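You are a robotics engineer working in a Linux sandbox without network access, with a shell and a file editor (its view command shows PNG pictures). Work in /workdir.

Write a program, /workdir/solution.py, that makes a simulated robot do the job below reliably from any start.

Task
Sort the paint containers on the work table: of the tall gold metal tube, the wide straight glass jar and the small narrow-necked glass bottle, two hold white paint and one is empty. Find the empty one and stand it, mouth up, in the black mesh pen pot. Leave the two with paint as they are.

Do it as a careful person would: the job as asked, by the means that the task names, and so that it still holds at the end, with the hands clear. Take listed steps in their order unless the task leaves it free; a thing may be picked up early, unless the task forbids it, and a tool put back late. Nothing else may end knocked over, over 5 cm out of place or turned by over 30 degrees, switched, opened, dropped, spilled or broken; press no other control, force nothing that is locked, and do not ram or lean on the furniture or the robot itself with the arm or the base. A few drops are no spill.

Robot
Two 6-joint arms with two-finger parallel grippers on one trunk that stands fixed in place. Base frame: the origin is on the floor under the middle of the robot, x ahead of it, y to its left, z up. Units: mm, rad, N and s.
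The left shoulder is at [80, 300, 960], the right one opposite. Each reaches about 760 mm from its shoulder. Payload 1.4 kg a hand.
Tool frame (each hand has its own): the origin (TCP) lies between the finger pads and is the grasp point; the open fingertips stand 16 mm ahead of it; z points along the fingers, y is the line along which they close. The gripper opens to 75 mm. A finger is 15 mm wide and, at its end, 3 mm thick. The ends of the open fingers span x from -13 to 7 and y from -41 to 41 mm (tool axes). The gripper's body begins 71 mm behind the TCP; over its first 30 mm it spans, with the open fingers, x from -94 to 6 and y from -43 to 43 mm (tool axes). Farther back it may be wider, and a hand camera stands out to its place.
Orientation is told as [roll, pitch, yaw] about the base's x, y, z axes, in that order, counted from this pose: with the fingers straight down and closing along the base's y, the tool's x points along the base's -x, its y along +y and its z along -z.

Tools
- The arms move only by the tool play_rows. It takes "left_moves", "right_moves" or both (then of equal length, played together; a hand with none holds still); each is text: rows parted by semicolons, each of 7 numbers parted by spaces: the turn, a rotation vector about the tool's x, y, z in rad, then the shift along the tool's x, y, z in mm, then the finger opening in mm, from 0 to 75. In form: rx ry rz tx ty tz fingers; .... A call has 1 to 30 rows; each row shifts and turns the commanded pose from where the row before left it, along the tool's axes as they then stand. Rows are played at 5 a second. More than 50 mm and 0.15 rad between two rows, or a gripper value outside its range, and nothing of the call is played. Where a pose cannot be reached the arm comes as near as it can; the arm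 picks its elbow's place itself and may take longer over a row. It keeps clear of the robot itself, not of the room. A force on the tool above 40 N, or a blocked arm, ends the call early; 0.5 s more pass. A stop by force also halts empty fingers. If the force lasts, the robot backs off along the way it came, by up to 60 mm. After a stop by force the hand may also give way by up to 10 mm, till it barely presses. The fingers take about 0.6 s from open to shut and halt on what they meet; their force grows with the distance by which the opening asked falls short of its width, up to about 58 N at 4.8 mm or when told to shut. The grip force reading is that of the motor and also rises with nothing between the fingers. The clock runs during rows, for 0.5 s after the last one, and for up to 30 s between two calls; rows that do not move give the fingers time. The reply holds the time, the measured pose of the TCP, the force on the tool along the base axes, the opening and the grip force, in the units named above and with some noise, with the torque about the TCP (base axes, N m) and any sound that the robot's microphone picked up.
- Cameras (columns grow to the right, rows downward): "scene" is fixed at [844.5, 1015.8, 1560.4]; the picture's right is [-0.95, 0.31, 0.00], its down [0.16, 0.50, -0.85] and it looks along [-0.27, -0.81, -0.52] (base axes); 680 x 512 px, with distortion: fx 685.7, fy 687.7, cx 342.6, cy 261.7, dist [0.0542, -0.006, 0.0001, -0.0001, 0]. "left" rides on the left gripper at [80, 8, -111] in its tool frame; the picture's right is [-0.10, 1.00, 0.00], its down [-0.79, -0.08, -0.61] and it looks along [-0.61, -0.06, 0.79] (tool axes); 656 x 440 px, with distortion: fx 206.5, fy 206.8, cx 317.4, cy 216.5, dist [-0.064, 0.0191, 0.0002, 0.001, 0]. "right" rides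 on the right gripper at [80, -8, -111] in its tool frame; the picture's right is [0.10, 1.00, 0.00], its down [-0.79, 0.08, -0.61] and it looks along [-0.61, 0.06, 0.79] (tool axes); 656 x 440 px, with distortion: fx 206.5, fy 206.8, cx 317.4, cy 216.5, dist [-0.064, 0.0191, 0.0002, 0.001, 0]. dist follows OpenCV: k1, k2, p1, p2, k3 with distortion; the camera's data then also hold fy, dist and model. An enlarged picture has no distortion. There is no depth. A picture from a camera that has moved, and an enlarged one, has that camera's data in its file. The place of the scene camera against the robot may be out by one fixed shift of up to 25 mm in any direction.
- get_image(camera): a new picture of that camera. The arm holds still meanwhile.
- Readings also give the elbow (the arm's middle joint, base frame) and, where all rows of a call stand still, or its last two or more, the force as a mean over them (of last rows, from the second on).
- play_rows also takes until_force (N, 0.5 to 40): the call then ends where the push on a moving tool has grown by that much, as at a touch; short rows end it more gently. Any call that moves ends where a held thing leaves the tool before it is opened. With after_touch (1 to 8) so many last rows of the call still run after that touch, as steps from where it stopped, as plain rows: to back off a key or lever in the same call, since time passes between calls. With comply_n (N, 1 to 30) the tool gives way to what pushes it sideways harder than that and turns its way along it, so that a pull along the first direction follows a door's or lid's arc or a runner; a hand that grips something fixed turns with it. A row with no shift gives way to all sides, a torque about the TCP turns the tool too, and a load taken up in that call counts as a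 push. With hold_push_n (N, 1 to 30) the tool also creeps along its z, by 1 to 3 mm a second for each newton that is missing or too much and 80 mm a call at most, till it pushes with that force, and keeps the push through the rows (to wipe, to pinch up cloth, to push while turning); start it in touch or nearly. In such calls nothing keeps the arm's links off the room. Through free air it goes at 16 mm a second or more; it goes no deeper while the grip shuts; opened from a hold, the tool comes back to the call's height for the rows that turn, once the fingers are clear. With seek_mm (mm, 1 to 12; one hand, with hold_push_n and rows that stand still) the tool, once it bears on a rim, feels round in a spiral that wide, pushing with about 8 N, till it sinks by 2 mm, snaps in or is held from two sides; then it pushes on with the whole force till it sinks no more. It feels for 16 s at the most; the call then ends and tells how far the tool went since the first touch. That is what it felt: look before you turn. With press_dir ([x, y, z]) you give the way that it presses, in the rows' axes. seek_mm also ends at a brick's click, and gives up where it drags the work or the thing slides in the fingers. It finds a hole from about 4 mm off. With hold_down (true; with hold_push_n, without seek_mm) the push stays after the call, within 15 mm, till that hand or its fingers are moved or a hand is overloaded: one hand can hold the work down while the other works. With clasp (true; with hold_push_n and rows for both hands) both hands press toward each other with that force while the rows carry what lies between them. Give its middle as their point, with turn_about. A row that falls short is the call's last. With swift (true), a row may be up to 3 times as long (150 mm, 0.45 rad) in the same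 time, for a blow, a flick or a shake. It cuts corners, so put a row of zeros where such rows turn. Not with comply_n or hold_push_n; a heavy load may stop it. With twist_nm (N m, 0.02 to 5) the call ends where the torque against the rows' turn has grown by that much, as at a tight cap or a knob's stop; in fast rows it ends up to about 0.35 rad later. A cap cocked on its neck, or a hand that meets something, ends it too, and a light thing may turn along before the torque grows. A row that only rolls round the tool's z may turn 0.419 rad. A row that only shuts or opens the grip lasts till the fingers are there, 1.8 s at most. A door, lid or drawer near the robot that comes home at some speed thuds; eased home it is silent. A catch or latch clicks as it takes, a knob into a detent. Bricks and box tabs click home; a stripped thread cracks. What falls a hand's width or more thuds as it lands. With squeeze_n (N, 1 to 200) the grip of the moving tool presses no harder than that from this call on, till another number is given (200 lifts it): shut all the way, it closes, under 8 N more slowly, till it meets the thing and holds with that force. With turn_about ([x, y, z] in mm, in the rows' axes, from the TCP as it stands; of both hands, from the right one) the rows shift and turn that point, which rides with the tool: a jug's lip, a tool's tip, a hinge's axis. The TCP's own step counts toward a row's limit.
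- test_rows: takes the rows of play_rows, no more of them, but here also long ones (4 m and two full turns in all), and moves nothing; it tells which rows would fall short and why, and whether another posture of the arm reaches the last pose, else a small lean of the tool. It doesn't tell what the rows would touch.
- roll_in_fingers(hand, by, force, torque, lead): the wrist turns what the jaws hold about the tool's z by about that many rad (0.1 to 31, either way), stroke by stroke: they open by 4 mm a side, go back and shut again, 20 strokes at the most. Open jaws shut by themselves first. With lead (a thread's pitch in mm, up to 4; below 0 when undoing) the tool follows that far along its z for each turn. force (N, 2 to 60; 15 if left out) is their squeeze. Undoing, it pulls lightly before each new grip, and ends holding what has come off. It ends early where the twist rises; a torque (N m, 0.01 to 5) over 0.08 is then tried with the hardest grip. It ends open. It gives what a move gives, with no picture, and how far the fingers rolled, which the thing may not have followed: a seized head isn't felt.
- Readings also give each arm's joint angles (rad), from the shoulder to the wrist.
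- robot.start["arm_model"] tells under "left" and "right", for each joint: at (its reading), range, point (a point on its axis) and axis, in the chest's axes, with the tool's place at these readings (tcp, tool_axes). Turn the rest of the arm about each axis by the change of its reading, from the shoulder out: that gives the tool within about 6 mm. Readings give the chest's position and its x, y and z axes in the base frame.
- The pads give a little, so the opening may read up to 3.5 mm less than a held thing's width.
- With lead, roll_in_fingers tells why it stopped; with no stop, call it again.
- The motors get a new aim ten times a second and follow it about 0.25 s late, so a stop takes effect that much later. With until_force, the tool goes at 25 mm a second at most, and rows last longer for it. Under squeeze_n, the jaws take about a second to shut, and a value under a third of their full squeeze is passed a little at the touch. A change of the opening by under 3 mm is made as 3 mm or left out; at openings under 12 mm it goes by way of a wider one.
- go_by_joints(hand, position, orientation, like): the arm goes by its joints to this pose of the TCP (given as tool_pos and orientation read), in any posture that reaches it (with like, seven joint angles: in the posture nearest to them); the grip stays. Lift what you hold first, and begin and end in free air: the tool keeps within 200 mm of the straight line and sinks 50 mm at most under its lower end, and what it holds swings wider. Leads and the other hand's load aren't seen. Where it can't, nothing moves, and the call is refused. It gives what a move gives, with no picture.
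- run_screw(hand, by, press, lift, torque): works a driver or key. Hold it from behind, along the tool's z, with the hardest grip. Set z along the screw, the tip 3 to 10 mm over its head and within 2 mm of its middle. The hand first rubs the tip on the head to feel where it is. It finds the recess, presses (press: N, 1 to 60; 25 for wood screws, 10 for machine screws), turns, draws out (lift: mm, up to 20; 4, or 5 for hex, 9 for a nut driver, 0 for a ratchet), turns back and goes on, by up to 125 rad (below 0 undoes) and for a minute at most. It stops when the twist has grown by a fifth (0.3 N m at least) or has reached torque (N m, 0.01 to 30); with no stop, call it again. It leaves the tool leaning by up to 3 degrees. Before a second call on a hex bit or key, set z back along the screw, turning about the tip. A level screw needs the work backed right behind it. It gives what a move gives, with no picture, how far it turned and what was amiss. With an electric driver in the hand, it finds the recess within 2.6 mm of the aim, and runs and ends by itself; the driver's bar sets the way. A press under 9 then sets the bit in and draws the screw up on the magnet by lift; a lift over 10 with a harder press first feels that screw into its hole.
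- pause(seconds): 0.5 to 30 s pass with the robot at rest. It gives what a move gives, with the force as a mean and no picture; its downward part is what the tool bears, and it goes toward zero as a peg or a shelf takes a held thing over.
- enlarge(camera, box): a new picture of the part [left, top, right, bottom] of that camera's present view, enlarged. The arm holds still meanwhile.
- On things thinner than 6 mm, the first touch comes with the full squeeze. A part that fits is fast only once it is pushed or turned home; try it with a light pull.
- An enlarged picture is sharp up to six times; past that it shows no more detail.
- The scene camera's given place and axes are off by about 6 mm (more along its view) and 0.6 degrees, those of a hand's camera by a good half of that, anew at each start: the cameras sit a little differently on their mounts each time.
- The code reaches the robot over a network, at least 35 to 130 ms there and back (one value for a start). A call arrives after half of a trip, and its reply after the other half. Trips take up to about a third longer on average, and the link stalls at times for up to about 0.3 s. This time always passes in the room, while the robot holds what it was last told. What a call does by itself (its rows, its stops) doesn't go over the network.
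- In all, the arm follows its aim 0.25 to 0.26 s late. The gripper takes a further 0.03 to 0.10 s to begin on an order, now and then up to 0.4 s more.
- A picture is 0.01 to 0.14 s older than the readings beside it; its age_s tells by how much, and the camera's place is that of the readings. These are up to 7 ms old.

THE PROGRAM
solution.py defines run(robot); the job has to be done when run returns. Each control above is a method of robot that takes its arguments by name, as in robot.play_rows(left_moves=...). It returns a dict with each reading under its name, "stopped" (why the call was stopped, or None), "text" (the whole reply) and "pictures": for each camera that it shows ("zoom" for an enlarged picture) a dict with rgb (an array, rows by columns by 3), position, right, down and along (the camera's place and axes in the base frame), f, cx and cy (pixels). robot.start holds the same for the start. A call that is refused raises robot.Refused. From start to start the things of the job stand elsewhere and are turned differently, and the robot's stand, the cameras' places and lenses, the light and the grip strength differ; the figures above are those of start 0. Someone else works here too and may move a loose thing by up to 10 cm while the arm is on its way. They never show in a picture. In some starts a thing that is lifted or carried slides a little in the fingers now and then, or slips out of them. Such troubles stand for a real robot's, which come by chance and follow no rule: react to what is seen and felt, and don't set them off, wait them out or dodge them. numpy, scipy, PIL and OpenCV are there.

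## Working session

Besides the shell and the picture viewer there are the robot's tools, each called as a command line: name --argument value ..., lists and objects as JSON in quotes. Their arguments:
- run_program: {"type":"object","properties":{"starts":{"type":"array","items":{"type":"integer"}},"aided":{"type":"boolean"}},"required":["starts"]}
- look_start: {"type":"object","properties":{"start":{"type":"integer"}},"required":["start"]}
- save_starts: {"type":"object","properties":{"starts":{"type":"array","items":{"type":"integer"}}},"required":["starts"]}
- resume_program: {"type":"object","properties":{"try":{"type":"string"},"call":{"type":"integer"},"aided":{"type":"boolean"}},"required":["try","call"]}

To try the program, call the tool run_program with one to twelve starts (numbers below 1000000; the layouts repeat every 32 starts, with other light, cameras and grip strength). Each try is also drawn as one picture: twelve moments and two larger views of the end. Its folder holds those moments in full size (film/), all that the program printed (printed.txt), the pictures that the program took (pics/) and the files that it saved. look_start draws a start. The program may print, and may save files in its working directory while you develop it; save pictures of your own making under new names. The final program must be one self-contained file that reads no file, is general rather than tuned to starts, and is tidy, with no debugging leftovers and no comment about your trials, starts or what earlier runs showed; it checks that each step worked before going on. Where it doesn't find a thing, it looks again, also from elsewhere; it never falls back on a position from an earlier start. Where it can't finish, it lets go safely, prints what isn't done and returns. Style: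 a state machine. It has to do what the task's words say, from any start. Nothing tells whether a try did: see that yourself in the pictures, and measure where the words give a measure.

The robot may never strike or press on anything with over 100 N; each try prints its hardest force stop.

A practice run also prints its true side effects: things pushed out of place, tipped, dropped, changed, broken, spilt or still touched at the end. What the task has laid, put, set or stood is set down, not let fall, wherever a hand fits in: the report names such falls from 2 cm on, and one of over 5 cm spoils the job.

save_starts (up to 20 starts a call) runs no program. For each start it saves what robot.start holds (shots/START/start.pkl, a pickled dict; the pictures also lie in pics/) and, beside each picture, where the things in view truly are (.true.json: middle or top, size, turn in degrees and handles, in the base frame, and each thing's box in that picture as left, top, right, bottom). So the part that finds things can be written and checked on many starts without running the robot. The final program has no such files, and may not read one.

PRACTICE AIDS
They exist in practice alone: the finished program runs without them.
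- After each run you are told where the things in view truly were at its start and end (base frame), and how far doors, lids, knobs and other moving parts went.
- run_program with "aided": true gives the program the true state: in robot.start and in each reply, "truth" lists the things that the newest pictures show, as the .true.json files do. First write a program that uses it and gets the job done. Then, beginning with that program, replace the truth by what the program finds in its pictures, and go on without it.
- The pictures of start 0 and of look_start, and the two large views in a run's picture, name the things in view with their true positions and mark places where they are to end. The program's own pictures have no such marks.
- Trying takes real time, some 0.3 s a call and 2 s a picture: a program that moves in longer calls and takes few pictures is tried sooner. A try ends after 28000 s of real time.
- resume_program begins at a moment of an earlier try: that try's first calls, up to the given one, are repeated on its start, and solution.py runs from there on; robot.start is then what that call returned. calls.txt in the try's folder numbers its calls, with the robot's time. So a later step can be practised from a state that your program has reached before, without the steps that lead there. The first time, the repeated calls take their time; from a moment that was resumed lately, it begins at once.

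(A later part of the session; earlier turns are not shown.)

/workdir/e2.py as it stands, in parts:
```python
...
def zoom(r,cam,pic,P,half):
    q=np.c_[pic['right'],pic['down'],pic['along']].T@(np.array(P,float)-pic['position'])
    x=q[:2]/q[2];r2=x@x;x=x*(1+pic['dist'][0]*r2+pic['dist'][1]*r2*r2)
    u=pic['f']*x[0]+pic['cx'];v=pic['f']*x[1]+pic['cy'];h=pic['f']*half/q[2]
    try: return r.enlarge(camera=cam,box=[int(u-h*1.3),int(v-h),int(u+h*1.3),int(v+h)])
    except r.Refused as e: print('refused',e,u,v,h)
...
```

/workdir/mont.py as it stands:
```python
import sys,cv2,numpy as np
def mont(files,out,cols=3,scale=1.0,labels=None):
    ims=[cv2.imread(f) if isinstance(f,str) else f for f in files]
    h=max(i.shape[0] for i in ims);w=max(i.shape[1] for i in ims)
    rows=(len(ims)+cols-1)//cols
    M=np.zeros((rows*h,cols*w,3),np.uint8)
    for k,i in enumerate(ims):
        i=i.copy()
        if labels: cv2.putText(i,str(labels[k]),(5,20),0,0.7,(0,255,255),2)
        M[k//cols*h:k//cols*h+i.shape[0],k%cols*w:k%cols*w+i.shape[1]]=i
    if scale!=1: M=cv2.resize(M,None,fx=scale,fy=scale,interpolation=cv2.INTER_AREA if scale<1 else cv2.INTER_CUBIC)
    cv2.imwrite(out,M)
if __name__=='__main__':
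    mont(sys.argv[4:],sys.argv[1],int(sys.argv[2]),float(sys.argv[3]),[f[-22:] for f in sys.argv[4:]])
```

View /workdir/v/a.png

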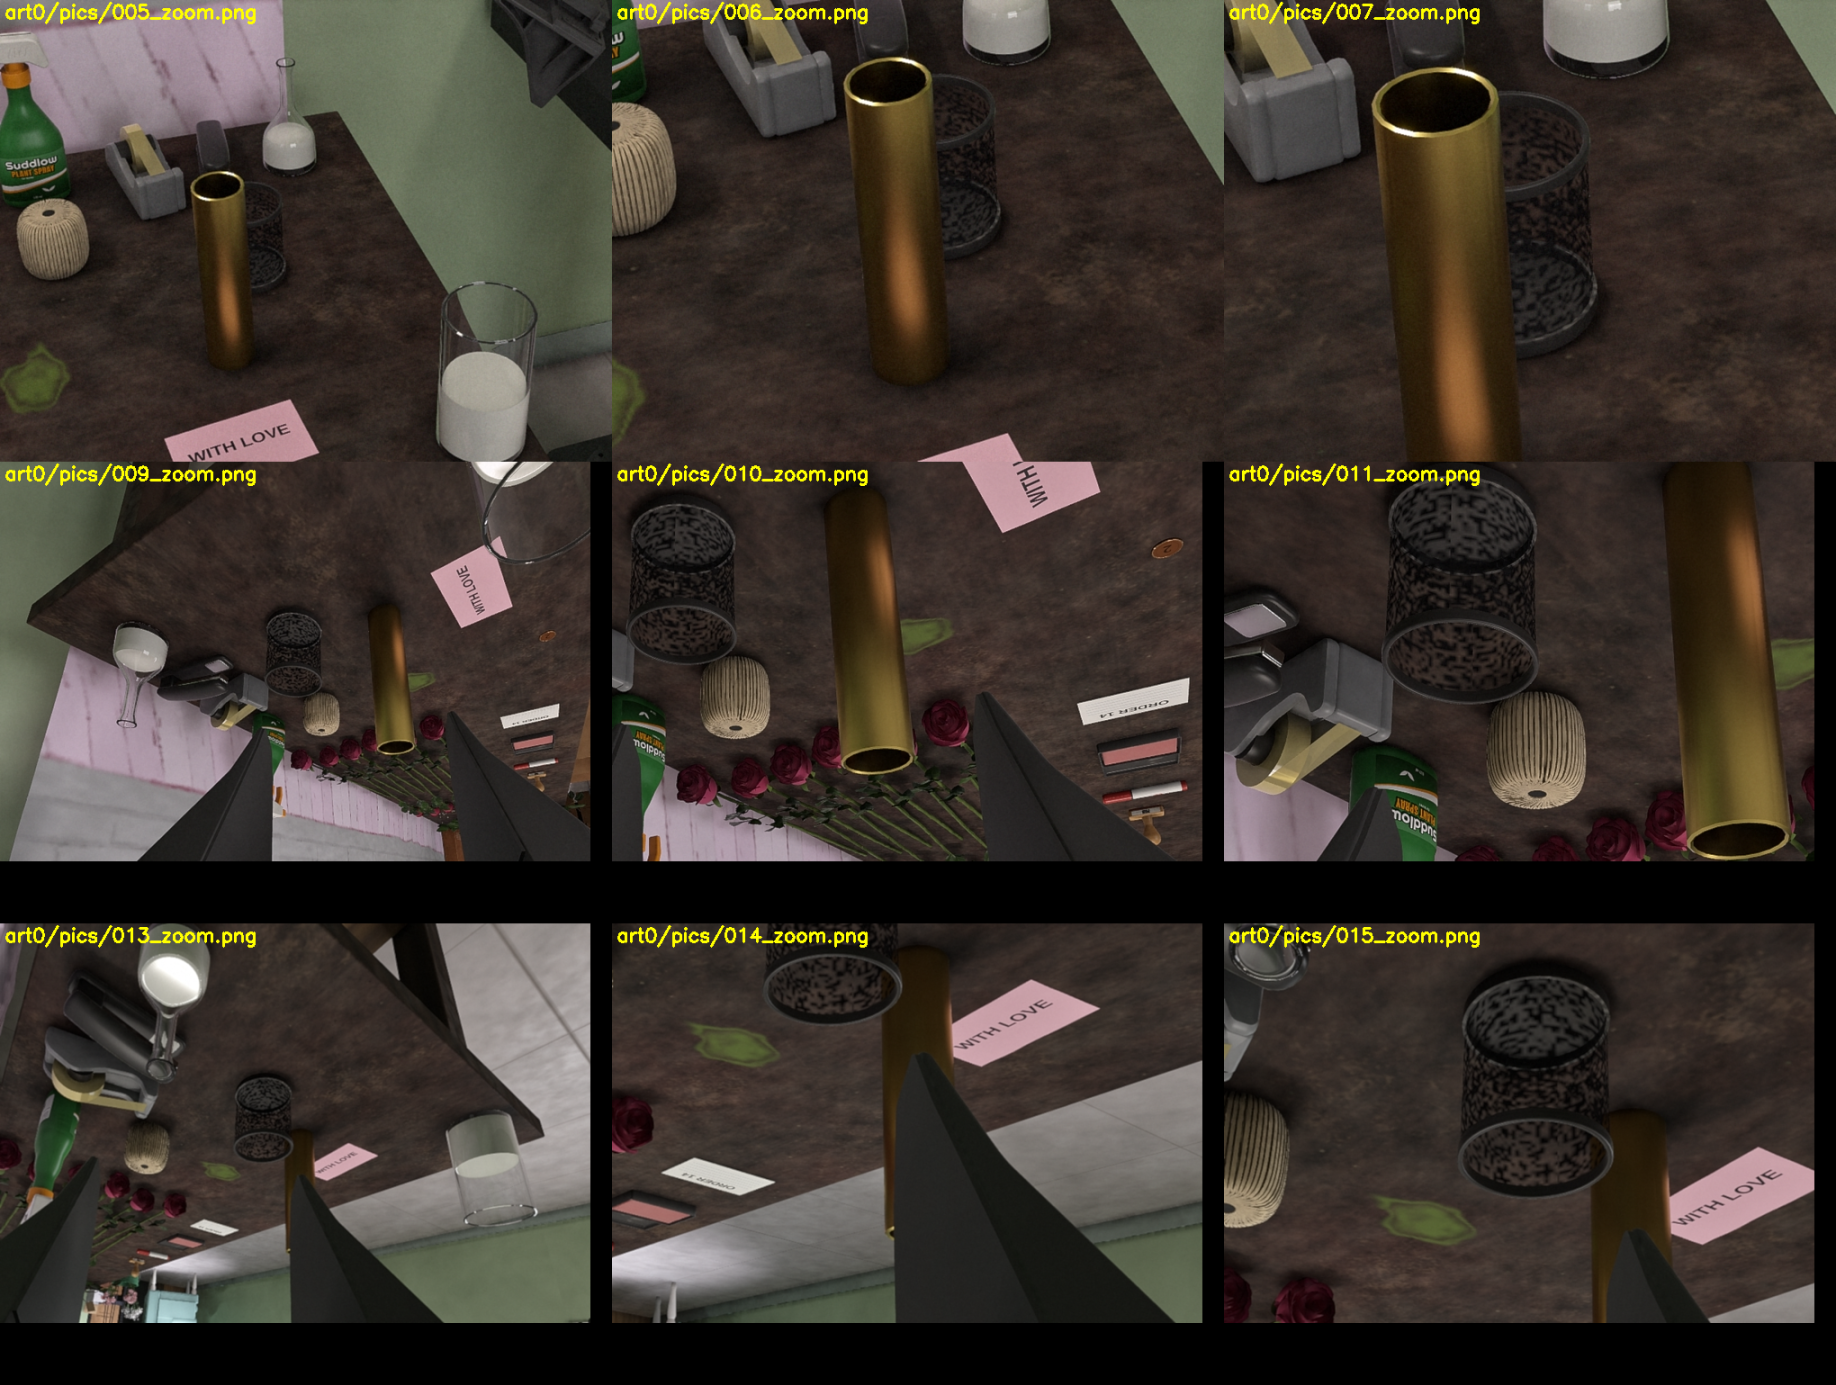

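```bash
cd /workdir; cat > an3.py <<'E'
import cv2,numpy as np,glob
from mont import mont
fs=['runs/004_start0/pics/007_zoom.png',sorted(glob.glob('runs/004_start23/pics/*zoom.png'))[2],'runs/004_start0/pics/015_zoom.png']
out=[]
for f in fs:
    im=cv2.imread(f);x=cv2.GaussianBlur(im.astype(np.float32),(0,0),1.2);L=np.log(x+8)
    B,G,R=L[...,0],L[...,1],L[...,2]
    g=lambda a,lo,hi:cv2.applyColorMap(np.clip((a-lo)/(hi-lo)*255,0,255).astype(np.uint8),cv2.COLORMAP_TURBO)
    out+=[np.clip(255*(im/255.)**0.55,0,255).astype(np.uint8),g(R-G,-0.2,0.5),g(G-B,-0.2,1.0)]
mont(out,'v/a.png',3,0.8)
E
python3 an3.py
```

```text
(no output)
```

View /workdir/v/a.png

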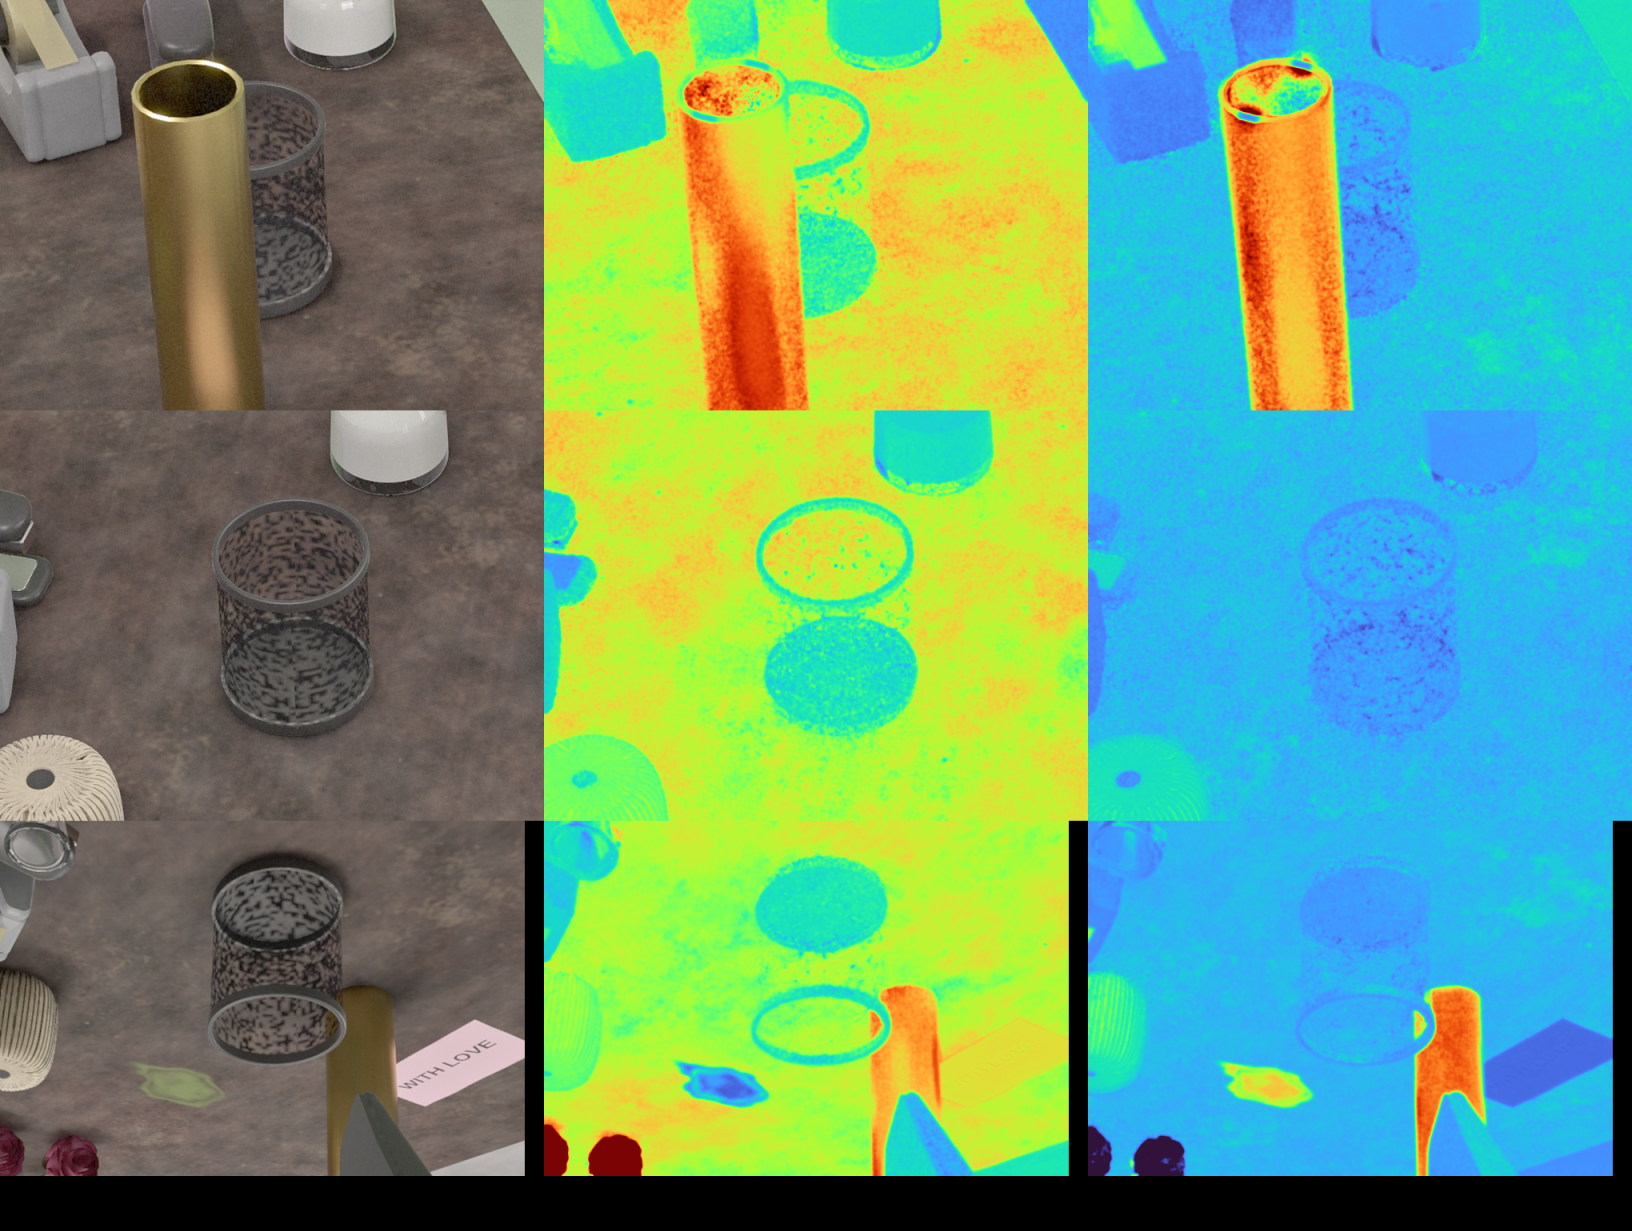

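```bash
cd /workdir; df -h . | tail -1; mkdir -p src; cat > src/a_head.py <<'E'
"""Stand the empty paint container in the black mesh pen pot.

Lengths are in mm and angles in rad, in the robot's base frame.
"""
from dataclasses import dataclass, field
from itertools import product

import cv2
import numpy as np
from scipy.optimize import least_squares
from scipy.spatial.transform import Rotation

HANDS = ("left", "right")
UP = np.array([0.0, 0.0, 1.0])
DEG = np.pi / 180

# The workplace and the things of the job.
TABLE = 760.0
LOW_CLUTTER = TABLE + 78
WALL_SIDE = -400.0
RADIUS = {"tube": 25.0, "pot": 40.0, "jar": 42.0, "bottle": 35.0}
HEIGHT = {"tube": 210.0, "pot": 98.0, "jar": 155.0, "bottle": 150.0}
POT_FLOOR = 7.0


# ---------------------------------------------------------------- geometry

def norm(v):
    return np.linalg.norm(v, axis=-1)


def unit(v):
    return v / np.maximum(norm(v), 1e-9)[..., None]


def dot(a, b):
    return np.sum(a * b, axis=-1)


def level(v):
    """The horizontal part of a vector."""
    return v * (1 - UP)


def square_to(v, axis):
    """The part of v that is square to a unit axis."""
    return v - dot(v, axis)[..., None] * axis


def turn(rotvec):
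    return Rotation.from_rotvec(rotvec).as_matrix()


def turn_between(start, end):
    """The rotation vector, in base axes, that takes one attitude to another."""
    return Rotation.from_matrix(end @ start.T).as_rotvec()


def frame(axis, hint):
    """Axes whose z is the given axis and whose x lies toward the hint."""
    x = unit(square_to(np.asarray(hint, float), axis))
    return np.column_stack([x, np.cross(axis, x), axis])


def limited(v, most):
    return v * min(1.0, most / max(norm(v), 1e-9))


@dataclass
class Pose:
    pos: np.ndarray
    rot: np.ndarray

    def __matmul__(self, other):
        return Pose(self.pos + self.rot @ other.pos, self.rot @ other.rot)

    def inverse(self):
        return Pose(-self.rot.T @ self.pos, self.rot.T)

    def shifted(self, by):
        return Pose(self.pos + by, self.rot)

    def toward(self, other, share):
        return Pose(self.pos + share * (other.pos - self.pos),
                    turn(share * turn_between(self.rot, other.rot)) @ self.rot)


@dataclass
class Stance:
    """How a round thing stands: the middle of its foot, and its axis toward the mouth."""
    foot: np.ndarray
    axis: np.ndarray = field(default_factory=UP.copy)

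    def at(self, height):
        return self.foot + np.multiply.outer(height, self.axis)

    def moved(self, pose):
        return Stance(pose.pos + pose.rot @ self.foot, pose.rot @ self.axis)

    def shifted(self, by):
        return Stance(self.foot + by, self.axis)

    @property
    def tilt(self):
        return np.arccos(np.clip(self.axis[2], -1, 1))


def sweep(poses, step, angle_step):
    """Poses at even steps along straight legs through the given ones, without the first."""
    out = []
    for a, b in zip(poses, poses[1:]):
        size = max(norm(b.pos - a.pos) / step, norm(turn_between(a.rot, b.rot)) / angle_step)
        count = max(1, int(np.ceil(size)))
        out += [a.toward(b, (i + 1) / count) for i in range(count)]
    return out

E
cat > src/b_body.py <<'E'

# ---------------------------------------------------------------- the robot's body

ARM_BASE = {"left": np.array([60.0, 300.0, 960.0]), "right": np.array([60.0, -300.0, 960.0])}
SHOULDER_OUT, UPPER_ARM, FOREARM, WRIST_LINK, FOREARM_KINK = 20.0, 264.0, 252.3, 74.0, 0.24
WRIST_IN_TOOL = np.array([-44.0, 0.0, -166.3])
CAMERA_IN_TOOL = np.array([80.0, 0.0, -111.0])
FINGERS_DOWN = np.diag([-1.0, 1.0, -1.0])
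OPEN = 75.0

# Balls (x, y, z, radius) in the tool frame that enclose the open fingers and the rest of the hand.
FINGER_BALLS = [(x, side * y, z, r) for side in (-1, 1) for x, y, z, r in
                [(-3, 40, 7, 10), (-9, 46, -14, 15), (-14, 53, -42, 20), (-45, 53, -52, 20),
                 (-72, 53, -62, 18)]]
BODY_BALLS = [(-18, -22, -84, 25), (-18, 22, -84, 25), (-70, -22, -84, 27), (-70, 22, -84, 27),
              (-44, 0, -122, 33), (-44, 0, -166, 36), (-108, 0, -166, 42),
              (8, 0, -118, 12), (32, 0, -118, 12), (56, 0, -118, 14), (85, 0, -118, 25)]
HAND_BALLS = np.array(FINGER_BALLS + BODY_BALLS, float)
ARM_SHARES = np.linspace(0, 1, 6)
BALL_RADII = np.r_[HAND_BALLS[:, 3], np.full(2 * len(ARM_SHARES), 45.0)]


def posture(hand, poses):
    """For each tool pose: the room left in reach and joints (mm), and the middles of the balls."""
    pos, rot = np.array([p.pos for p in poses]), np.array([p.rot for p in poses])
    wrist, ahead = pos + rot @ WRIST_IN_TOOL, rot[:, :, 2]
    out = unit(level(wrist - ARM_BASE[hand]))
    side = np.cross(UP, out)
    link = unit(square_to(ahead, side))
    shoulder, knuckle = ARM_BASE[hand] + SHOULDER_OUT * out, wrist - WRIST_LINK * link
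    span = knuckle - shoulder
    length = norm(span)

    def slope(v):
        return np.arctan2(dot(v, out), v[:, 2])

    spread = (UPPER_ARM ** 2 + length ** 2 - FOREARM ** 2) / (2 * UPPER_ARM * length)
    lift = slope(span) - np.arccos(np.clip(spread, -1, 1))
    elbow = shoulder + UPPER_ARM * (np.sin(lift)[:, None] * out + np.cos(lift)[:, None] * UP)
    pitch = slope(link) - slope(knuckle - elbow) - FOREARM_KINK
    pitch = (pitch + np.pi) % (2 * np.pi) - np.pi
    yaw = np.arcsin(np.clip(dot(ahead, side), -1, 1))
    roll = np.arccos(np.clip(dot(np.cross(side, link), rot[:, :, 0]), -1, 1))
    joint_room = np.min([1.53 - abs(pitch), 1.35 - abs(yaw), 2.05 - roll, lift + 0.6], axis=0)
    room = np.min([UPPER_ARM + FOREARM - length, length - 170, 200 * joint_room], axis=0)
    shares = ARM_SHARES[None, :, None]
    balls = np.concatenate([pos[:, None] + np.einsum("nij,kj->nki", rot, HAND_BALLS[:, :3]),
                            knuckle[:, None] + shares * (elbow - knuckle)[:, None],
                            elbow[:, None] + shares * (shoulder - elbow)[:, None]], axis=1)
    return room, balls


def balls_at(hand, poses):
    """The arm at these poses as rows of x, y, z, radius."""
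    middles = posture(hand, poses)[1]
    return np.column_stack([middles.reshape(-1, 3), np.tile(BALL_RADII, len(poses))])


def pointing(heading, pitch):
    """Tool axes with the fingers toward a level heading and pitched down, closing level."""
    z = np.cos(pitch) * heading - np.sin(pitch) * UP
    return frame(z, -np.sin(pitch) * heading - np.cos(pitch) * UP)


def outward(hand, point, swing=0.0):
    """The level direction from an arm's base to a point, swung to the left by an angle."""
    return turn(swing * UP) @ unit(level(point - ARM_BASE[hand]))


def gap_to_thing(points, name, stance):
    """Distance from points to the cylinder that encloses a thing."""
    offset = points - stance.at(HEIGHT[name] / 2)
    radial = norm(square_to(offset, stance.axis)) - RADIUS[name]
    axial = abs(dot(offset, stance.axis)) - HEIGHT[name] / 2
    outside = np.hypot(np.maximum(radial, 0), np.maximum(axial, 0))
    return outside + np.minimum(np.maximum(radial, axial), 0)


@dataclass
class Surroundings:
    """What an arm has to keep clear of."""
    things: dict
    balls: np.ndarray
    floor: float = LOW_CLUTTER - 15

    def without(self, *names):
        rest = {name: stance for name, stance in self.things.items() if name not in names}
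        return Surroundings(rest, self.balls, self.floor)

    def gap(self, points):
        gaps = [points[..., 1] - WALL_SIDE]
        gaps += [gap_to_thing(points, name, stance) for name, stance in self.things.items()]
        if len(self.balls):
            apart = norm(points[..., None, :] - self.balls[:, :3]) - self.balls[:, 3]
            gaps.append(apart.min(axis=-1))
        return np.min(gaps, axis=0)

    def margins(self, hand, poses, held=None):
        """For each pose: the room in reach, and the clearance of the arm and a held tube."""
        room, balls = posture(hand, poses)
        gaps = np.minimum(self.gap(balls), balls[..., 2] - self.floor)
        clear = (gaps - BALL_RADII).min(axis=1)
        if held is not None:
            spine = np.array([held.moved(p).at(np.linspace(18, 190, 6)) for p in poses])
            clear = np.minimum(clear, self.gap(spine).min(axis=1) - RADIUS["tube"] - 2)
        return room, clear

E
cat > src/c_plan.py <<'E'

# ---------------------------------------------------------------- planning

GRIP_HEIGHT = 172.0
GRIP_DEPTH = 8.0
STANDOFF = 85.0
HOVER = 24.0
SWINGS = np.arange(-60, 61, 10) * DEG


def merit(room, clear):
    """How good the tightest spot of a move is; below zero it can't be done safely."""
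    room, clear = np.min(room), np.min(clear)
    if room < 3 or clear < 6:
        return min(room - 3, 0) + min(clear - 6, 0)
    return 60 * (1 - np.exp(-room / 15)) + 90 * (1 - np.exp(-clear / 20))


def grip_at(pitch, height=GRIP_HEIGHT):
    """The tube in the tool frame, held from the side by fingers that slant toward its foot."""
    axis = np.array([-np.cos(pitch), 0.0, -np.sin(pitch)])
    return Stance(-GRIP_DEPTH * UP - height * axis, axis)


def tool_for(grip, stance, heading):
    """The tool pose, coming from the heading, at which a tube so gripped has this stance."""
    rot = frame(stance.axis, heading) @ frame(grip.axis, UP).T
    return Pose(stance.foot - rot @ grip.foot, rot)


def backed(pose, distance):
    return pose.shifted(-distance * pose.rot[:, 2])


@dataclass
class Placing:
    """How the hand stands over the pot. A lean, foot away from the robot, lends it reach."""
    heading: np.ndarray
    lean: float

    def stance(self, pot, height):
        """The tube with its foot at a height over the pot's floor."""
        rim = HEIGHT["pot"] - POT_FLOOR
        lean = self.lean * np.clip(height / rim, 0, 1)
        axis = np.cos(lean) * UP - np.sin(lean) * self.heading
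        inside = max(rim - height, 0) / 2
        return Stance(pot.at(POT_FLOOR + height + inside) - inside * axis, axis)

    def tool(self, grip, pot, height):
        return tool_for(grip, self.stance(pot, height), self.heading)


HOVER_HEIGHT = HEIGHT["pot"] - POT_FLOOR + HOVER


def plan_placing(hand, grip, around):
    """The best way to put a tube so gripped into the pot, and its merit."""
    pot, options = around.things["pot"], []
    for swing, lean in product(SWINGS, np.array([0, 4, 8]) * DEG):
        placing = Placing(outward(hand, pot.foot, swing), lean)
        poses = [placing.tool(grip, pot, height) for height in (HOVER_HEIGHT, 45, 0)]
        poses.append(backed(poses[-1], STANDOFF))
        value = merit(*around.without("tube").margins(hand, poses))
        options.append((value, value - 8 * abs(swing) - 80 * lean, placing))
    value, _, placing = max(options, key=lambda option: (option[0] > 0, option[1]))
    return value, placing


def plan_approach(hand, grip, around):
    """The best heading from which to take the standing tube with this grip, and its merit."""
    tube, options = around.things["tube"], []
    for swing in SWINGS:
        heading = outward(hand, tube.foot, swing)
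        pose = tool_for(grip, tube, heading)
        poses = [backed(pose, STANDOFF), backed(pose, STANDOFF / 2), pose, pose.shifted(50 * UP)]
        value = merit(*around.without("tube").margins(hand, poses))
        options.append((value, value - 8 * abs(swing), heading))
    value, _, heading = max(options, key=lambda option: (option[0] > 0, option[1]))
    return value, heading


def plan_route(hand, start, goal, around, held=None):
    """The best of several ways from start to goal, level or over the top, and its merit."""
    ways = [[start, goal]]
    for rise, pull in product((0, 35, 70, 120, 170), (0, 50, 110)):
        cruise = max(start.pos[2], goal.pos[2]) + rise
        for end_pull in {0, pull / 2}:
            vias = []
            for share, back in ((0, end_pull), (0.5, pull), (1, end_pull)):
                via = start.toward(goal, share)
                vias.append(via.shifted((cruise - via.pos[2]) * UP - back * outward(hand, via.pos)))
            ways.append([start, *vias, goal])
    options = []
    for way in ways:
        poses = sweep(way, 25, 0.15)
        room, clear = around.margins(hand, [start] + poses, held)
        # A tight spot at the start is no reason to stay there, as long as it gets no tighter.
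        room[(room >= room[0] - 1) & (room < 4)] = 4
        clear[(clear >= clear[0] - 1) & (clear < 7)] = 7
        value = merit(room, clear)
        options.append((value, value - 0.35 * len(poses), way))
    value, _, way = max(options, key=lambda option: (option[0] > 0, option[1]))
    return value, way


@dataclass
class Plan:
    hand: str
    grip: Stance
    heading: np.ndarray
    placing: Placing


def plan_job(around):
    """Choose the hand and the grip that serve best at the tube, at the pot and between them."""
    tube, pot, options = around.things["tube"], around.things["pot"], []
    for hand, pitch in product(HANDS, np.arange(-5, 36, 5) * DEG):
        grip = grip_at(pitch)
        at_tube, heading = plan_approach(hand, grip, around)
        if at_tube <= 0:
            continue
        at_pot, placing = plan_placing(hand, grip, around)
        if at_pot > 0:
            value = min(at_tube, at_pot) + 0.2 * (at_tube + at_pot) + 25 * pitch - 80 * placing.lean
            options.append((value, Plan(hand, grip, heading, placing)))
    best = None
    for value, plan in sorted(options, key=lambda option: -option[0])[:5]:
        between, _ = plan_route(plan.hand, tool_for(plan.grip, tube, plan.heading).shifted(30 * UP),
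                                plan.placing.tool(plan.grip, pot, HOVER_HEIGHT),
                                around.without("tube"), plan.grip)
        if between > 0 and (best is None or value + 0.5 * between > best[0]):
            best = (value + 0.5 * between, plan)
    return best and best[1]


def watching(hand, target, swing, elevation, distance):
    """The tool pose whose camera sees the target from there, clear of its own fingers."""
    heading = outward(hand, target, swing)
    rot = pointing(heading, elevation + 12 * DEG)
    eye = target - distance * (np.cos(elevation) * heading - np.sin(elevation) * UP)
    return Pose(eye - rot @ CAMERA_IN_TOOL, rot)


def sight_gap(eye, target, around):
    """By how much the line of sight misses what stands round, short of the target itself."""
    line = target + np.multiply.outer(np.arange(50, min(norm(eye - target), 900), 20),
                                      unit(eye - target))
    return around.gap(line).min()


def plan_watch(hand, target, around, scene_eye, avoid=()):
    """A pose from which a hand sees the target without blocking the scene camera."""
    options = []
    for swing, elevation, distance in product(np.arange(-45, 46, 15) * DEG,
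                                              np.array([25, 35, 45]) * DEG, (360, 440, 520)):
        pose = watching(hand, target, swing, elevation, distance)
        room, clear = around.margins(hand, [pose])
        if room[0] < 12 or clear[0] < 35:
            continue
        eye = pose.pos + pose.rot @ CAMERA_IN_TOOL
        sight = sight_gap(eye, target, around.without("pot"))
        scene_sight = sight_gap(scene_eye, target, Surroundings({}, balls_at(hand, [pose])))
        parallax = norm(np.cross(unit(eye - target), unit(scene_eye - target)))
        value = (min(clear[0], 80) + 1.5 * min(sight, 50) + 0.7 * min(scene_sight, 60)
                 + 50 * min(parallax, 0.7) - 0.06 * distance - 8 * abs(swing))
        value -= sum(max(0, 160 - norm(pose.pos - old.pos)) for old in avoid)
        options.append((value, pose))
    return [pose for _, pose in sorted(options, key=lambda option: -option[0])]

E
cat > dev.py <<'E'
import json,pickle,glob,os,sys,time,numpy as np,cv2
np.set_printoptions(precision=2,suppress=True,linewidth=170)
def build(): return ''.join(open(f).read() for f in sorted(glob.glob('/workdir/src/*.py')))
open('/workdir/sol_dev.py','w').write(build())
from sol_dev import *
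NAMES={'metal tube vase':'tube','pen pot':'pot','small cylinder vase':'jar','bud vase':'bottle'}
def truth(s):
    t={}
    for c in ['scene','left','right']:
        for th in json.load(open(f'/workdir/shots/{s%32}/pics/000_{c}.true.json'))['things']:
            if th['name'] in NAMES: t[NAMES[th['name']]]=Stance(np.array([*th['centre'][:2],760.]))
    return t
E
cat > t_plan.py <<'E'
from dev import *
for s in range(32):
    t0=time.time();T=truth(s);A=Surroundings(T,np.zeros((0,4)));p=plan_job(A)
    if p is None: print(s,'NONE');continue
    g=tool_for(p.grip,T['tube'],p.heading);h=p.placing.tool(p.grip,T['pot'],HOVER_HEIGHT);e=p.placing.tool(p.grip,T['pot'],0)
    B=A.without('tube');r,c=B.margins(p.hand,[backed(g,STANDOFF),g,h,e,backed(e,STANDOFF)])
    v,way=plan_route(p.hand,g.shifted(30*UP),h,B,p.grip);rr,cc=B.margins(p.hand,sweep(way,10,.1),p.grip)
    sw=lambda hd,P:np.degrees(np.arcsin(np.cross(outward(p.hand,P),hd)[2]))
    other=HANDS[p.hand=='left'];eye=pickle.load(open(f'shots/{s}/start.pkl','rb'))['pictures']['scene']['position']
    W=plan_watch(other,T['pot'].at(105.),Surroundings(T,balls_at(p.hand,[g,h,e])),eye)
    print(s,p.hand[0],'p%.0f sw %.0f %.0f lean %.0f'%(np.degrees(np.arcsin(-p.grip.axis[2])),sw(p.heading,T['tube'].foot),sw(p.placing.heading,T['pot'].foot),p.placing.lean/DEG),r.round(),c.round(),'route %.0f %.0f z%.0f'%(rr.min(),cc.min(),max(w.pos[2] for w in way)),len(W),W[0].pos.round(),'%.1fs'%(time.time()-t0))
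E
python3 t_plan.py
```

```text
/dev/vda        252G  1.7G   80G   2% /
0 l p25 sw 0 0 lean 4 [117.  54.  39.  55. 117.] [73. 53. 92. 60. 92.] route 39 15 z1051 15 [ 486.  -74. 1014.] 0.6s
1 l p15 sw -40 -10 lean 8 [81. 53. 37. 24. 98.] [31. 30. 74. 37. 35.] route 37 15 z1051 13 [ 476. -224. 1014.] 0.7s
2 l p15 sw 0 0 lean 8 [100. 173.  35.  21.  97.] [52. 30. 92. 37. 59.] route 35 15 z1051 10 [ 494.  -85. 1048.] 0.7s
3 r p25 sw -20 10 lean 0 [125.  72.  39.  83. 141.] [45. 33. 63. 51. 61.] route 33 15 z1121 4 [ 381.  218. 1082.] 0.7s
4 l p25 sw -40 0 lean 0 [ 85. 111.  52.  98. 157.] [55. 47. 92. 45. 55.] route 52 15 z1051 19 [ 516. -140. 1014.] 0.8s
5 r p15 sw 20 0 lean 0 [ 98.  31.  36.  70. 145.] [48. 30. 61. 37. 59.] route 28 15 z1052 8 [ 480.   36. 1048.] 0.5s
6 r p20 sw 0 -20 lean 4 [155. 124.  32.  47. 107.] [65. 42. 61. 44. 56.] route 32 15 z1051 1 [ 497.  103. 1082.] 0.7s
7 r p15 sw 0 0 lean 8 [ 65. 136.  35.  21.  97.] [52. 30. 62. 37. 59.] route 35 15 z1051 9 [ 594.   82. 1014.] 0.7s
8 l p10 sw -20 -10 lean 4 [ 66. 131.  26.  32. 110.] [34. 19. 72. 26. 17.] route 26 15 z1053 17 [ 427.  -81. 1048.] 0.6s
9 l p25 sw 0 0 lean 8 [ 94. 147.  44.  34.  97.] [89. 53. 92. 60. 64.] route 44 15 z1050 14 [ 545.  -98. 1014.] 0.7s
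10 r p25 sw 20 0 lean 8 [137.  84.  47.  37.  99.] [44. 31. 62. 60. 62.] route 47 15 z1050 12 [ 556.  172. 1048.] 0.7s
11 l p25 sw 0 0 lean 4 [169. 109.  56.  73. 134.] [62. 52. 92. 60. 92.] route 56 15 z1051 16 [ 485. -138. 1045.] 0.7s
12 l p20 sw 0 -40 lean 4 [ 51. 110.  38.  59.  90.] [64. 36. 91. 43. 41.] route 38 15 z1051 25 [ 444.  -14. 1014.] 0.7s
13 r p15 sw 0 -10 lean 8 [170.  95.  41.  28. 101.] [52. 30. 64. 37. 59.] route 41 15 z1051 10 [ 521.  266. 1082.] 0.7s
14 r p25 sw 0 -20 lean 8 [149.  88.  40.  32.  87.] [66. 53. 63. 60. 64.] route 40 15 z1050 4 [ 536.  206. 1082.] 0.7s
15 l p15 sw 20 20 lean 8 [ 62. 119.  40.  30.  96.] [50. 24. 92. 37. 59.] route 40 15 z1051 4 [ 548.  -91. 1048.] 0.7s
16 l p20 sw 0 0 lean 8 [116. 165.  45.  33. 103.] [71. 42. 92. 49. 78.] route 45 15 z1051 14 [ 567.  -88. 1014.] 0.7s
17 r p25 sw 0 0 lean 0 [164. 104.  49.  94. 154.] [44. 31. 63. 60. 63.] route 49 15 z1121 2 [ 476.  234. 1082.] 0.8s
18 l p25 sw -30 0 lean 8 [132. 123.  44.  34.  97.] [39. 25. 92. 53. 63.] route 44 15 z1050 14 [ 442. -213. 1091.] 0.7s
19 l p10 sw 0 0 lean 8 [145.  65.  34.  19.  99.] [34. 19. 92. 26. 41.] route 34 15 z1052 15 [ 538. -106. 1014.] 0.5s
20 l p15 sw 20 -20 lean 8 [143.  77.  25.  13.  80.] [42. 30. 73. 37. 53.] route 25 15 z1051 20 [ 532.  -92. 1014.] 0.6s
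21 l p10 sw -30 0 lean 8 [ 66. 116.  36.  21. 101.] [34. 19. 92. 26. 41.] route 36 15 z1052 10 [ 418.  -25. 1082.] 0.6s
22 l p25 sw 0 0 lean 0 [146.  85.  60. 107. 166.] [89. 53. 92. 60. 92.] route 60 15 z1051 20 [ 437.  -72. 1014.] 0.6s
23 l p5 sw -30 -10 lean 8 [ 76. 111.  24.   8.  89.] [16.  9. 50. 16. 23.] route 24 15 z1053 9 [ 588.  -53. 1014.] 0.5s
24 l p20 sw -30 0 lean 8 [ 99. 135.  40.  28.  98.] [34. 22. 92. 49. 72.] route 40 15 z1051 15 [ 556. -113. 1014.] 0.7s
25 l p20 sw 0 -20 lean 8 [128. 152.  44.  35.  96.] [58. 42. 84. 46. 66.] route 44 15 z1051 19 [ 477. -118. 1014.] 0.7s
26 r p15 sw -10 0 lean 0 [104.  30.  98. 139. 135.] [52. 30. 60. 37. 58.] route 28 15 z1052 11 [ 332.  -16. 1082.] 0.6s
27 l p5 sw -10 50 lean 0 [117.  35.  29.  54.  25.] [10.  9. 58. 16. 23.] route 29 15 z1053 5 [ 416. -195. 1048.] 0.5s
28 l p20 sw -20 20 lean 4 [114.  53.  37.  52. 112.] [58. 42. 92. 49. 67.] route 36 15 z1051 11 [ 430. -129. 1091.] 0.6s
29 r p25 sw 0 -10 lean 0 [121. 170.  56. 102. 159.] [67. 53. 65. 60. 66.] route 56 15 z1051 16 [ 463.  217. 1048.] 0.7s
30 l p20 sw 40 30 lean 8 [66. 98. 40. 35. 85.] [71. 41. 82. 41. 61.] route 40 15 z1121 7 [ 422. -218. 1048.] 0.8s
31 l p25 sw 0 0 lean 0 [129.  67.  41.  85. 146.] [64. 50. 92. 54. 92.] route 41 15 z1051 12 [ 232.  -38. 1082.] 0.7s
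```

```bash
cd /workdir; cat > src/d_rig.py <<'E'

# ---------------------------------------------------------------- the robot's controls

class Stopped(Exception):
    """A move ended early."""


class Rig:
    """The robot's controls in terms of poses. It keeps track of what each hand was last told."""

    def __init__(self, robot):
        self.robot = robot
        self.readings = dict(robot.start)
        self.command = {hand: self.pose(hand) for hand in HANDS}
        self.fingers = dict.fromkeys(HANDS, OPEN)

    def pose(self, hand):
        attitude = Rotation.from_euler("xyz", self.readings[hand + "_orientation"]).as_matrix()
        return Pose(np.array(self.readings[hand + "_tool_pos"], float), attitude @ FINGERS_DOWN)

    def opening(self, hand):
        return self.readings[hand + "_opening"]

    def play(self, ways, **options):
        """Command one pose a row for each hand named. The lists are of equal length."""
        for first in range(0, len(next(iter(ways.values()))), 30):
            moves = {}
            for hand, poses in ways.items():
                rows = []
                for pose in poses[first:first + 30]:
                    step = self.command[hand].inverse() @ pose
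                    row = [*Rotation.from_matrix(step.rot).as_rotvec(), *step.pos]
                    rows.append(" ".join(f"{value:.5f}" for value in row + [self.fingers[hand]]))
                    self.command[hand] = pose
                moves[hand + "_moves"] = "; ".join(rows)
            reply = self.robot.play_rows(**moves, **options)
            self.readings.update(reply)
            if reply["stopped"] or "out of reach" in reply["text"]:
                self.command.update({hand: self.pose(hand) for hand in ways})
            if reply["stopped"]:
                raise Stopped(reply["stopped"])

    def travel(self, hand, way, step=28.0):
        """Go through the poses of a way, and ease into the last."""
        poses = sweep([self.command[hand], *way[1:]], step, step / 250)
        before = poses[-2] if len(poses) > 1 else self.command[hand]
        self.play({hand: poses[:-1] + [before.toward(poses[-1], s) for s in (0.6, 0.9, 1)]})

    def nudge(self, hand, target, step=12.0, **options):
        """Go from the measured pose to a target close by, keeping the lead that the joints need."""
        now, told = self.pose(hand), self.command[hand]
        lead = Pose(limited(told.pos - now.pos, 18), turn(limited(turn_between(now.rot, told.rot), 0.07)))
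        aim = Pose(target.pos + lead.pos, lead.rot @ target.rot)
        self.play({hand: sweep([told, aim], step, step / 250)}, **options)

    def settle(self, hand, target, point=np.zeros(3), tolerance=2.0, tries=3):
        """Take out what friction and sag leave, as it shows at a point that rides with the tool."""
        for _ in range(tries):
            now = self.pose(hand)
            miss = target.pos - now.pos + (target.rot - now.rot) @ point
            if norm(miss) < tolerance and norm(turn_between(now.rot, target.rot)) < 0.025:
                return
            self.nudge(hand, now.toward(target, 0.8))

    def set_fingers(self, hand, openings, **options):
        for opening in openings:
            self.fingers[hand] = opening
            self.play({hand: [self.command[hand]]}, **options)

    def picture(self, camera, box=None):
        if box is None:
            return self.robot.get_image(camera=camera)["pictures"][camera]
        return self.robot.enlarge(camera=camera, box=box)["pictures"]["zoom"]

E
cat > rec.py <<'E'

import pickle as _pk
np.set_printoptions(precision=1,suppress=True,linewidth=170)
class Rec:
    def __init__(s,robot):
        s.r=robot; s.start=robot.start; s.Refused=robot.Refused; s.log=[]; s.tag=''; s.truth={}; s.note('start',{},robot.start)
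    def note(s,n,k,o):
        o=dict(o); o['pictures']={c:{a:b for a,b in p.items() if a!='rgb'} for c,p in o.get('pictures',{}).items()}
        for t in o.get('truth',[]): s.truth[t['name']]=t
        s.log.append((n,k,o,s.tag))
        if o.get('stopped'): print('   STOPPED',len(s.log)-1,o['stopped'])
        for l in o.get('text','').split('\n'):
            if n=='play_rows' and not any(l.startswith(x) for x in ('time','left_','right_','chest','left joints','right joints','stopped')): print('   TEXT',len(s.log)-1,l)
    def __getattr__(s,n):
        f=getattr(s.r,n)
        def g(**k):
            try: o=f(**k)
            except s.Refused as e:
                print('   REFUSED',n,e); s.log.append((n,k,{'pictures':{}},s.tag)); raise
            s.note(n,k,o); return o
        return g
    def save(s): _pk.dump(s.log,open('log.pkl','wb'))
E
cat > e3.py <<'E'
NAMES={'metal tube vase':'tube','pen pot':'pot','small cylinder vase':'jar','bud vase':'bottle'}
def run(robot):
    r=Rec(robot)
    try: aided(r)
    finally: r.save()
def aided(r):
    rig=Rig(r);full={}
    def things(): return {NAMES[n]:Stance(np.array([*t['centre'][:2],t['centre'][2]-HEIGHT[NAMES[n]]/2])) for n,t in r.truth.items() if n in NAMES}
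    def snap(cam): full[cam]=rig.picture(cam)
    def zoom(cam,P,half):
        pic=full[cam];H,W=pic['rgb'].shape[:2]
        q=np.c_[pic['right'],pic['down'],pic['along']].T@(P-pic['position'])
        x=q[:2]/q[2];r2=x@x;x=x*(1+pic['dist'][0]*r2+pic['dist'][1]*r2*r2)
        u=pic['f']*x[0]+pic['cx'];v=pic['f']*x[1]+pic['cy'];h=pic['f']*half/q[2]
        b=[int(np.clip(u-h,0,W)),int(np.clip(v-h,0,H)),int(np.clip(u+h,0,W)),int(np.clip(v+h,0,H))]
        if b[2]-b[0]>20 and b[3]-b[1]>20: rig.picture(cam,b)
    def say(t,hand):
        u=r.truth['metal tube vase'];p=rig.pose(hand);c=np.array(u['centre'])
        print(t,'t',rig.readings['time'],'tube',c,'tilt',u['tilt'],'in hand',p.rot.T@(c-p.pos),'pot',r.truth['pen pot']['centre'],'open',rig.opening(hand),rig.readings[hand+'_grip_force'],rig.readings[hand+'_ft_force'])
    r.tag='look'
    ways={}
    for h,s in zip(HANDS,(1,-1)):
        a=rig.pose(h);b=Pose(np.array([400,240*s,1090.]),pointing(turn(-28*DEG*s*UP)@[1,0,0],65*DEG))
        u=a.shifted(100*UP);ways[h]=[a.toward(u,i/4) for i in range(1,5)]+[u.toward(b,i/7) for i in range(1,8)]+[b]
    rig.play(ways)
    for c in ('scene','left','right'): snap(c);zoom(c,np.array([600,30,820.]),330)
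    T=things();none=np.zeros((0,4));plan=plan_job(Surroundings(T,none));hand=plan.hand;other=HANDS[hand=='left'];grip=plan.grip
    print(hand,np.degrees(np.arcsin(-grip.axis[2])),'planned centre in hand',grip.at(105.))
    g=tool_for(grip,T['tube'],plan.heading);eye=full['scene']['position']
    work=balls_at(hand,[rig.pose(hand),backed(g,STANDOFF),g,g.shifted(120*UP),plan.placing.tool(grip,T['pot'],HOVER_HEIGHT),plan.placing.tool(grip,T['pot'],0)])
    W=plan_watch(other,T['pot'].at(105.),Surroundings(T,work),eye)
    def around(h): 
        o=HANDS[h=='left'];return Surroundings(things(),balls_at(o,[rig.pose(o)]))
    if W: rig.travel(other,plan_route(other,rig.pose(other),W[0],around(other))[1])
    r.tag='pregrasp'
    for i in range(4):
        T=things();g=tool_for(grip,T['tube'],plan_approach(hand,grip,around(hand))[1]);pre=backed(g,STANDOFF)
        rig.travel(hand,plan_route(hand,rig.pose(hand),pre,around(hand))[1]);rig.settle(hand,pre)
        snap(hand);zoom(hand,T['tube'].at(140.),100);snap('scene');snap(other);say('pre',hand)
        moved={n:things()[n].foot-T[n].foot for n in T if norm(things()[n].foot-T[n].foot)>3}
        if moved: print('MOVED',moved)
        if 'tube' not in moved: break
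    zoom('scene',T['tube'].at(105.),150);zoom('scene',T['pot'].at(50.),100)
    r.tag='half';rig.nudge(hand,backed(g,40));rig.settle(hand,backed(g,40));snap(hand);say('half',hand)
    r.tag='grasp';rig.nudge(hand,g);rig.settle(hand,g);snap(hand);say('at',hand)
    r.tag='closed';rig.set_fingers(hand,[58,0]);snap(hand);snap('scene');say('closed',hand)
    r.tag='lift';rig.nudge(hand,rig.pose(hand).shifted(30*UP));snap(hand);snap('scene');say('lift',hand)
    pl=plan_placing(hand,grip,around(hand))[1];h=pl.tool(grip,things()['pot'],HOVER_HEIGHT)
    r.tag='hover';rig.travel(hand,plan_route(hand,rig.pose(hand),h,around(hand).without('tube'),grip)[1],18);rig.settle(hand,h,grip.foot)
    snap(hand);snap('scene');snap(other);say('hover',hand)
    P=things()['pot']
    for c in ('scene',other): zoom(c,P.at(150.),210);zoom(c,P.at(80.),120)
    if rig.opening(hand)<30: print('LOST');return
    off=np.zeros(3)
    for ht in (HOVER_HEIGHT,HOVER_HEIGHT-8,70,35,8,-2):
        r.tag='down%d'%ht
        c=np.array(r.truth['metal tube vase']['centre']);off=c-grip.moved(rig.pose(hand)).at(105.)
        t=pl.tool(grip,things()['pot'],ht).shifted(-off);rig.nudge(hand,t);rig.settle(hand,t,grip.foot,tries=1 if ht<5 else 3);snap('scene');say('down %d off %s'%(ht,off),hand)
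        if ht==70:
            snap(hand)
            for c in ('scene',other): zoom(c,P.at(130.),190)
    r.tag='open';rig.set_fingers(hand,[54,OPEN]);snap('scene');say('open',hand)
    r.tag='end';rig.nudge(hand,backed(rig.pose(hand),STANDOFF));snap(hand);snap('scene');say('end',hand)
    for c in ('scene',other): zoom(c,P.at(105.),160)
E
cat src/*.py rec.py e3.py > solution.py
```

```text
(no output)
```

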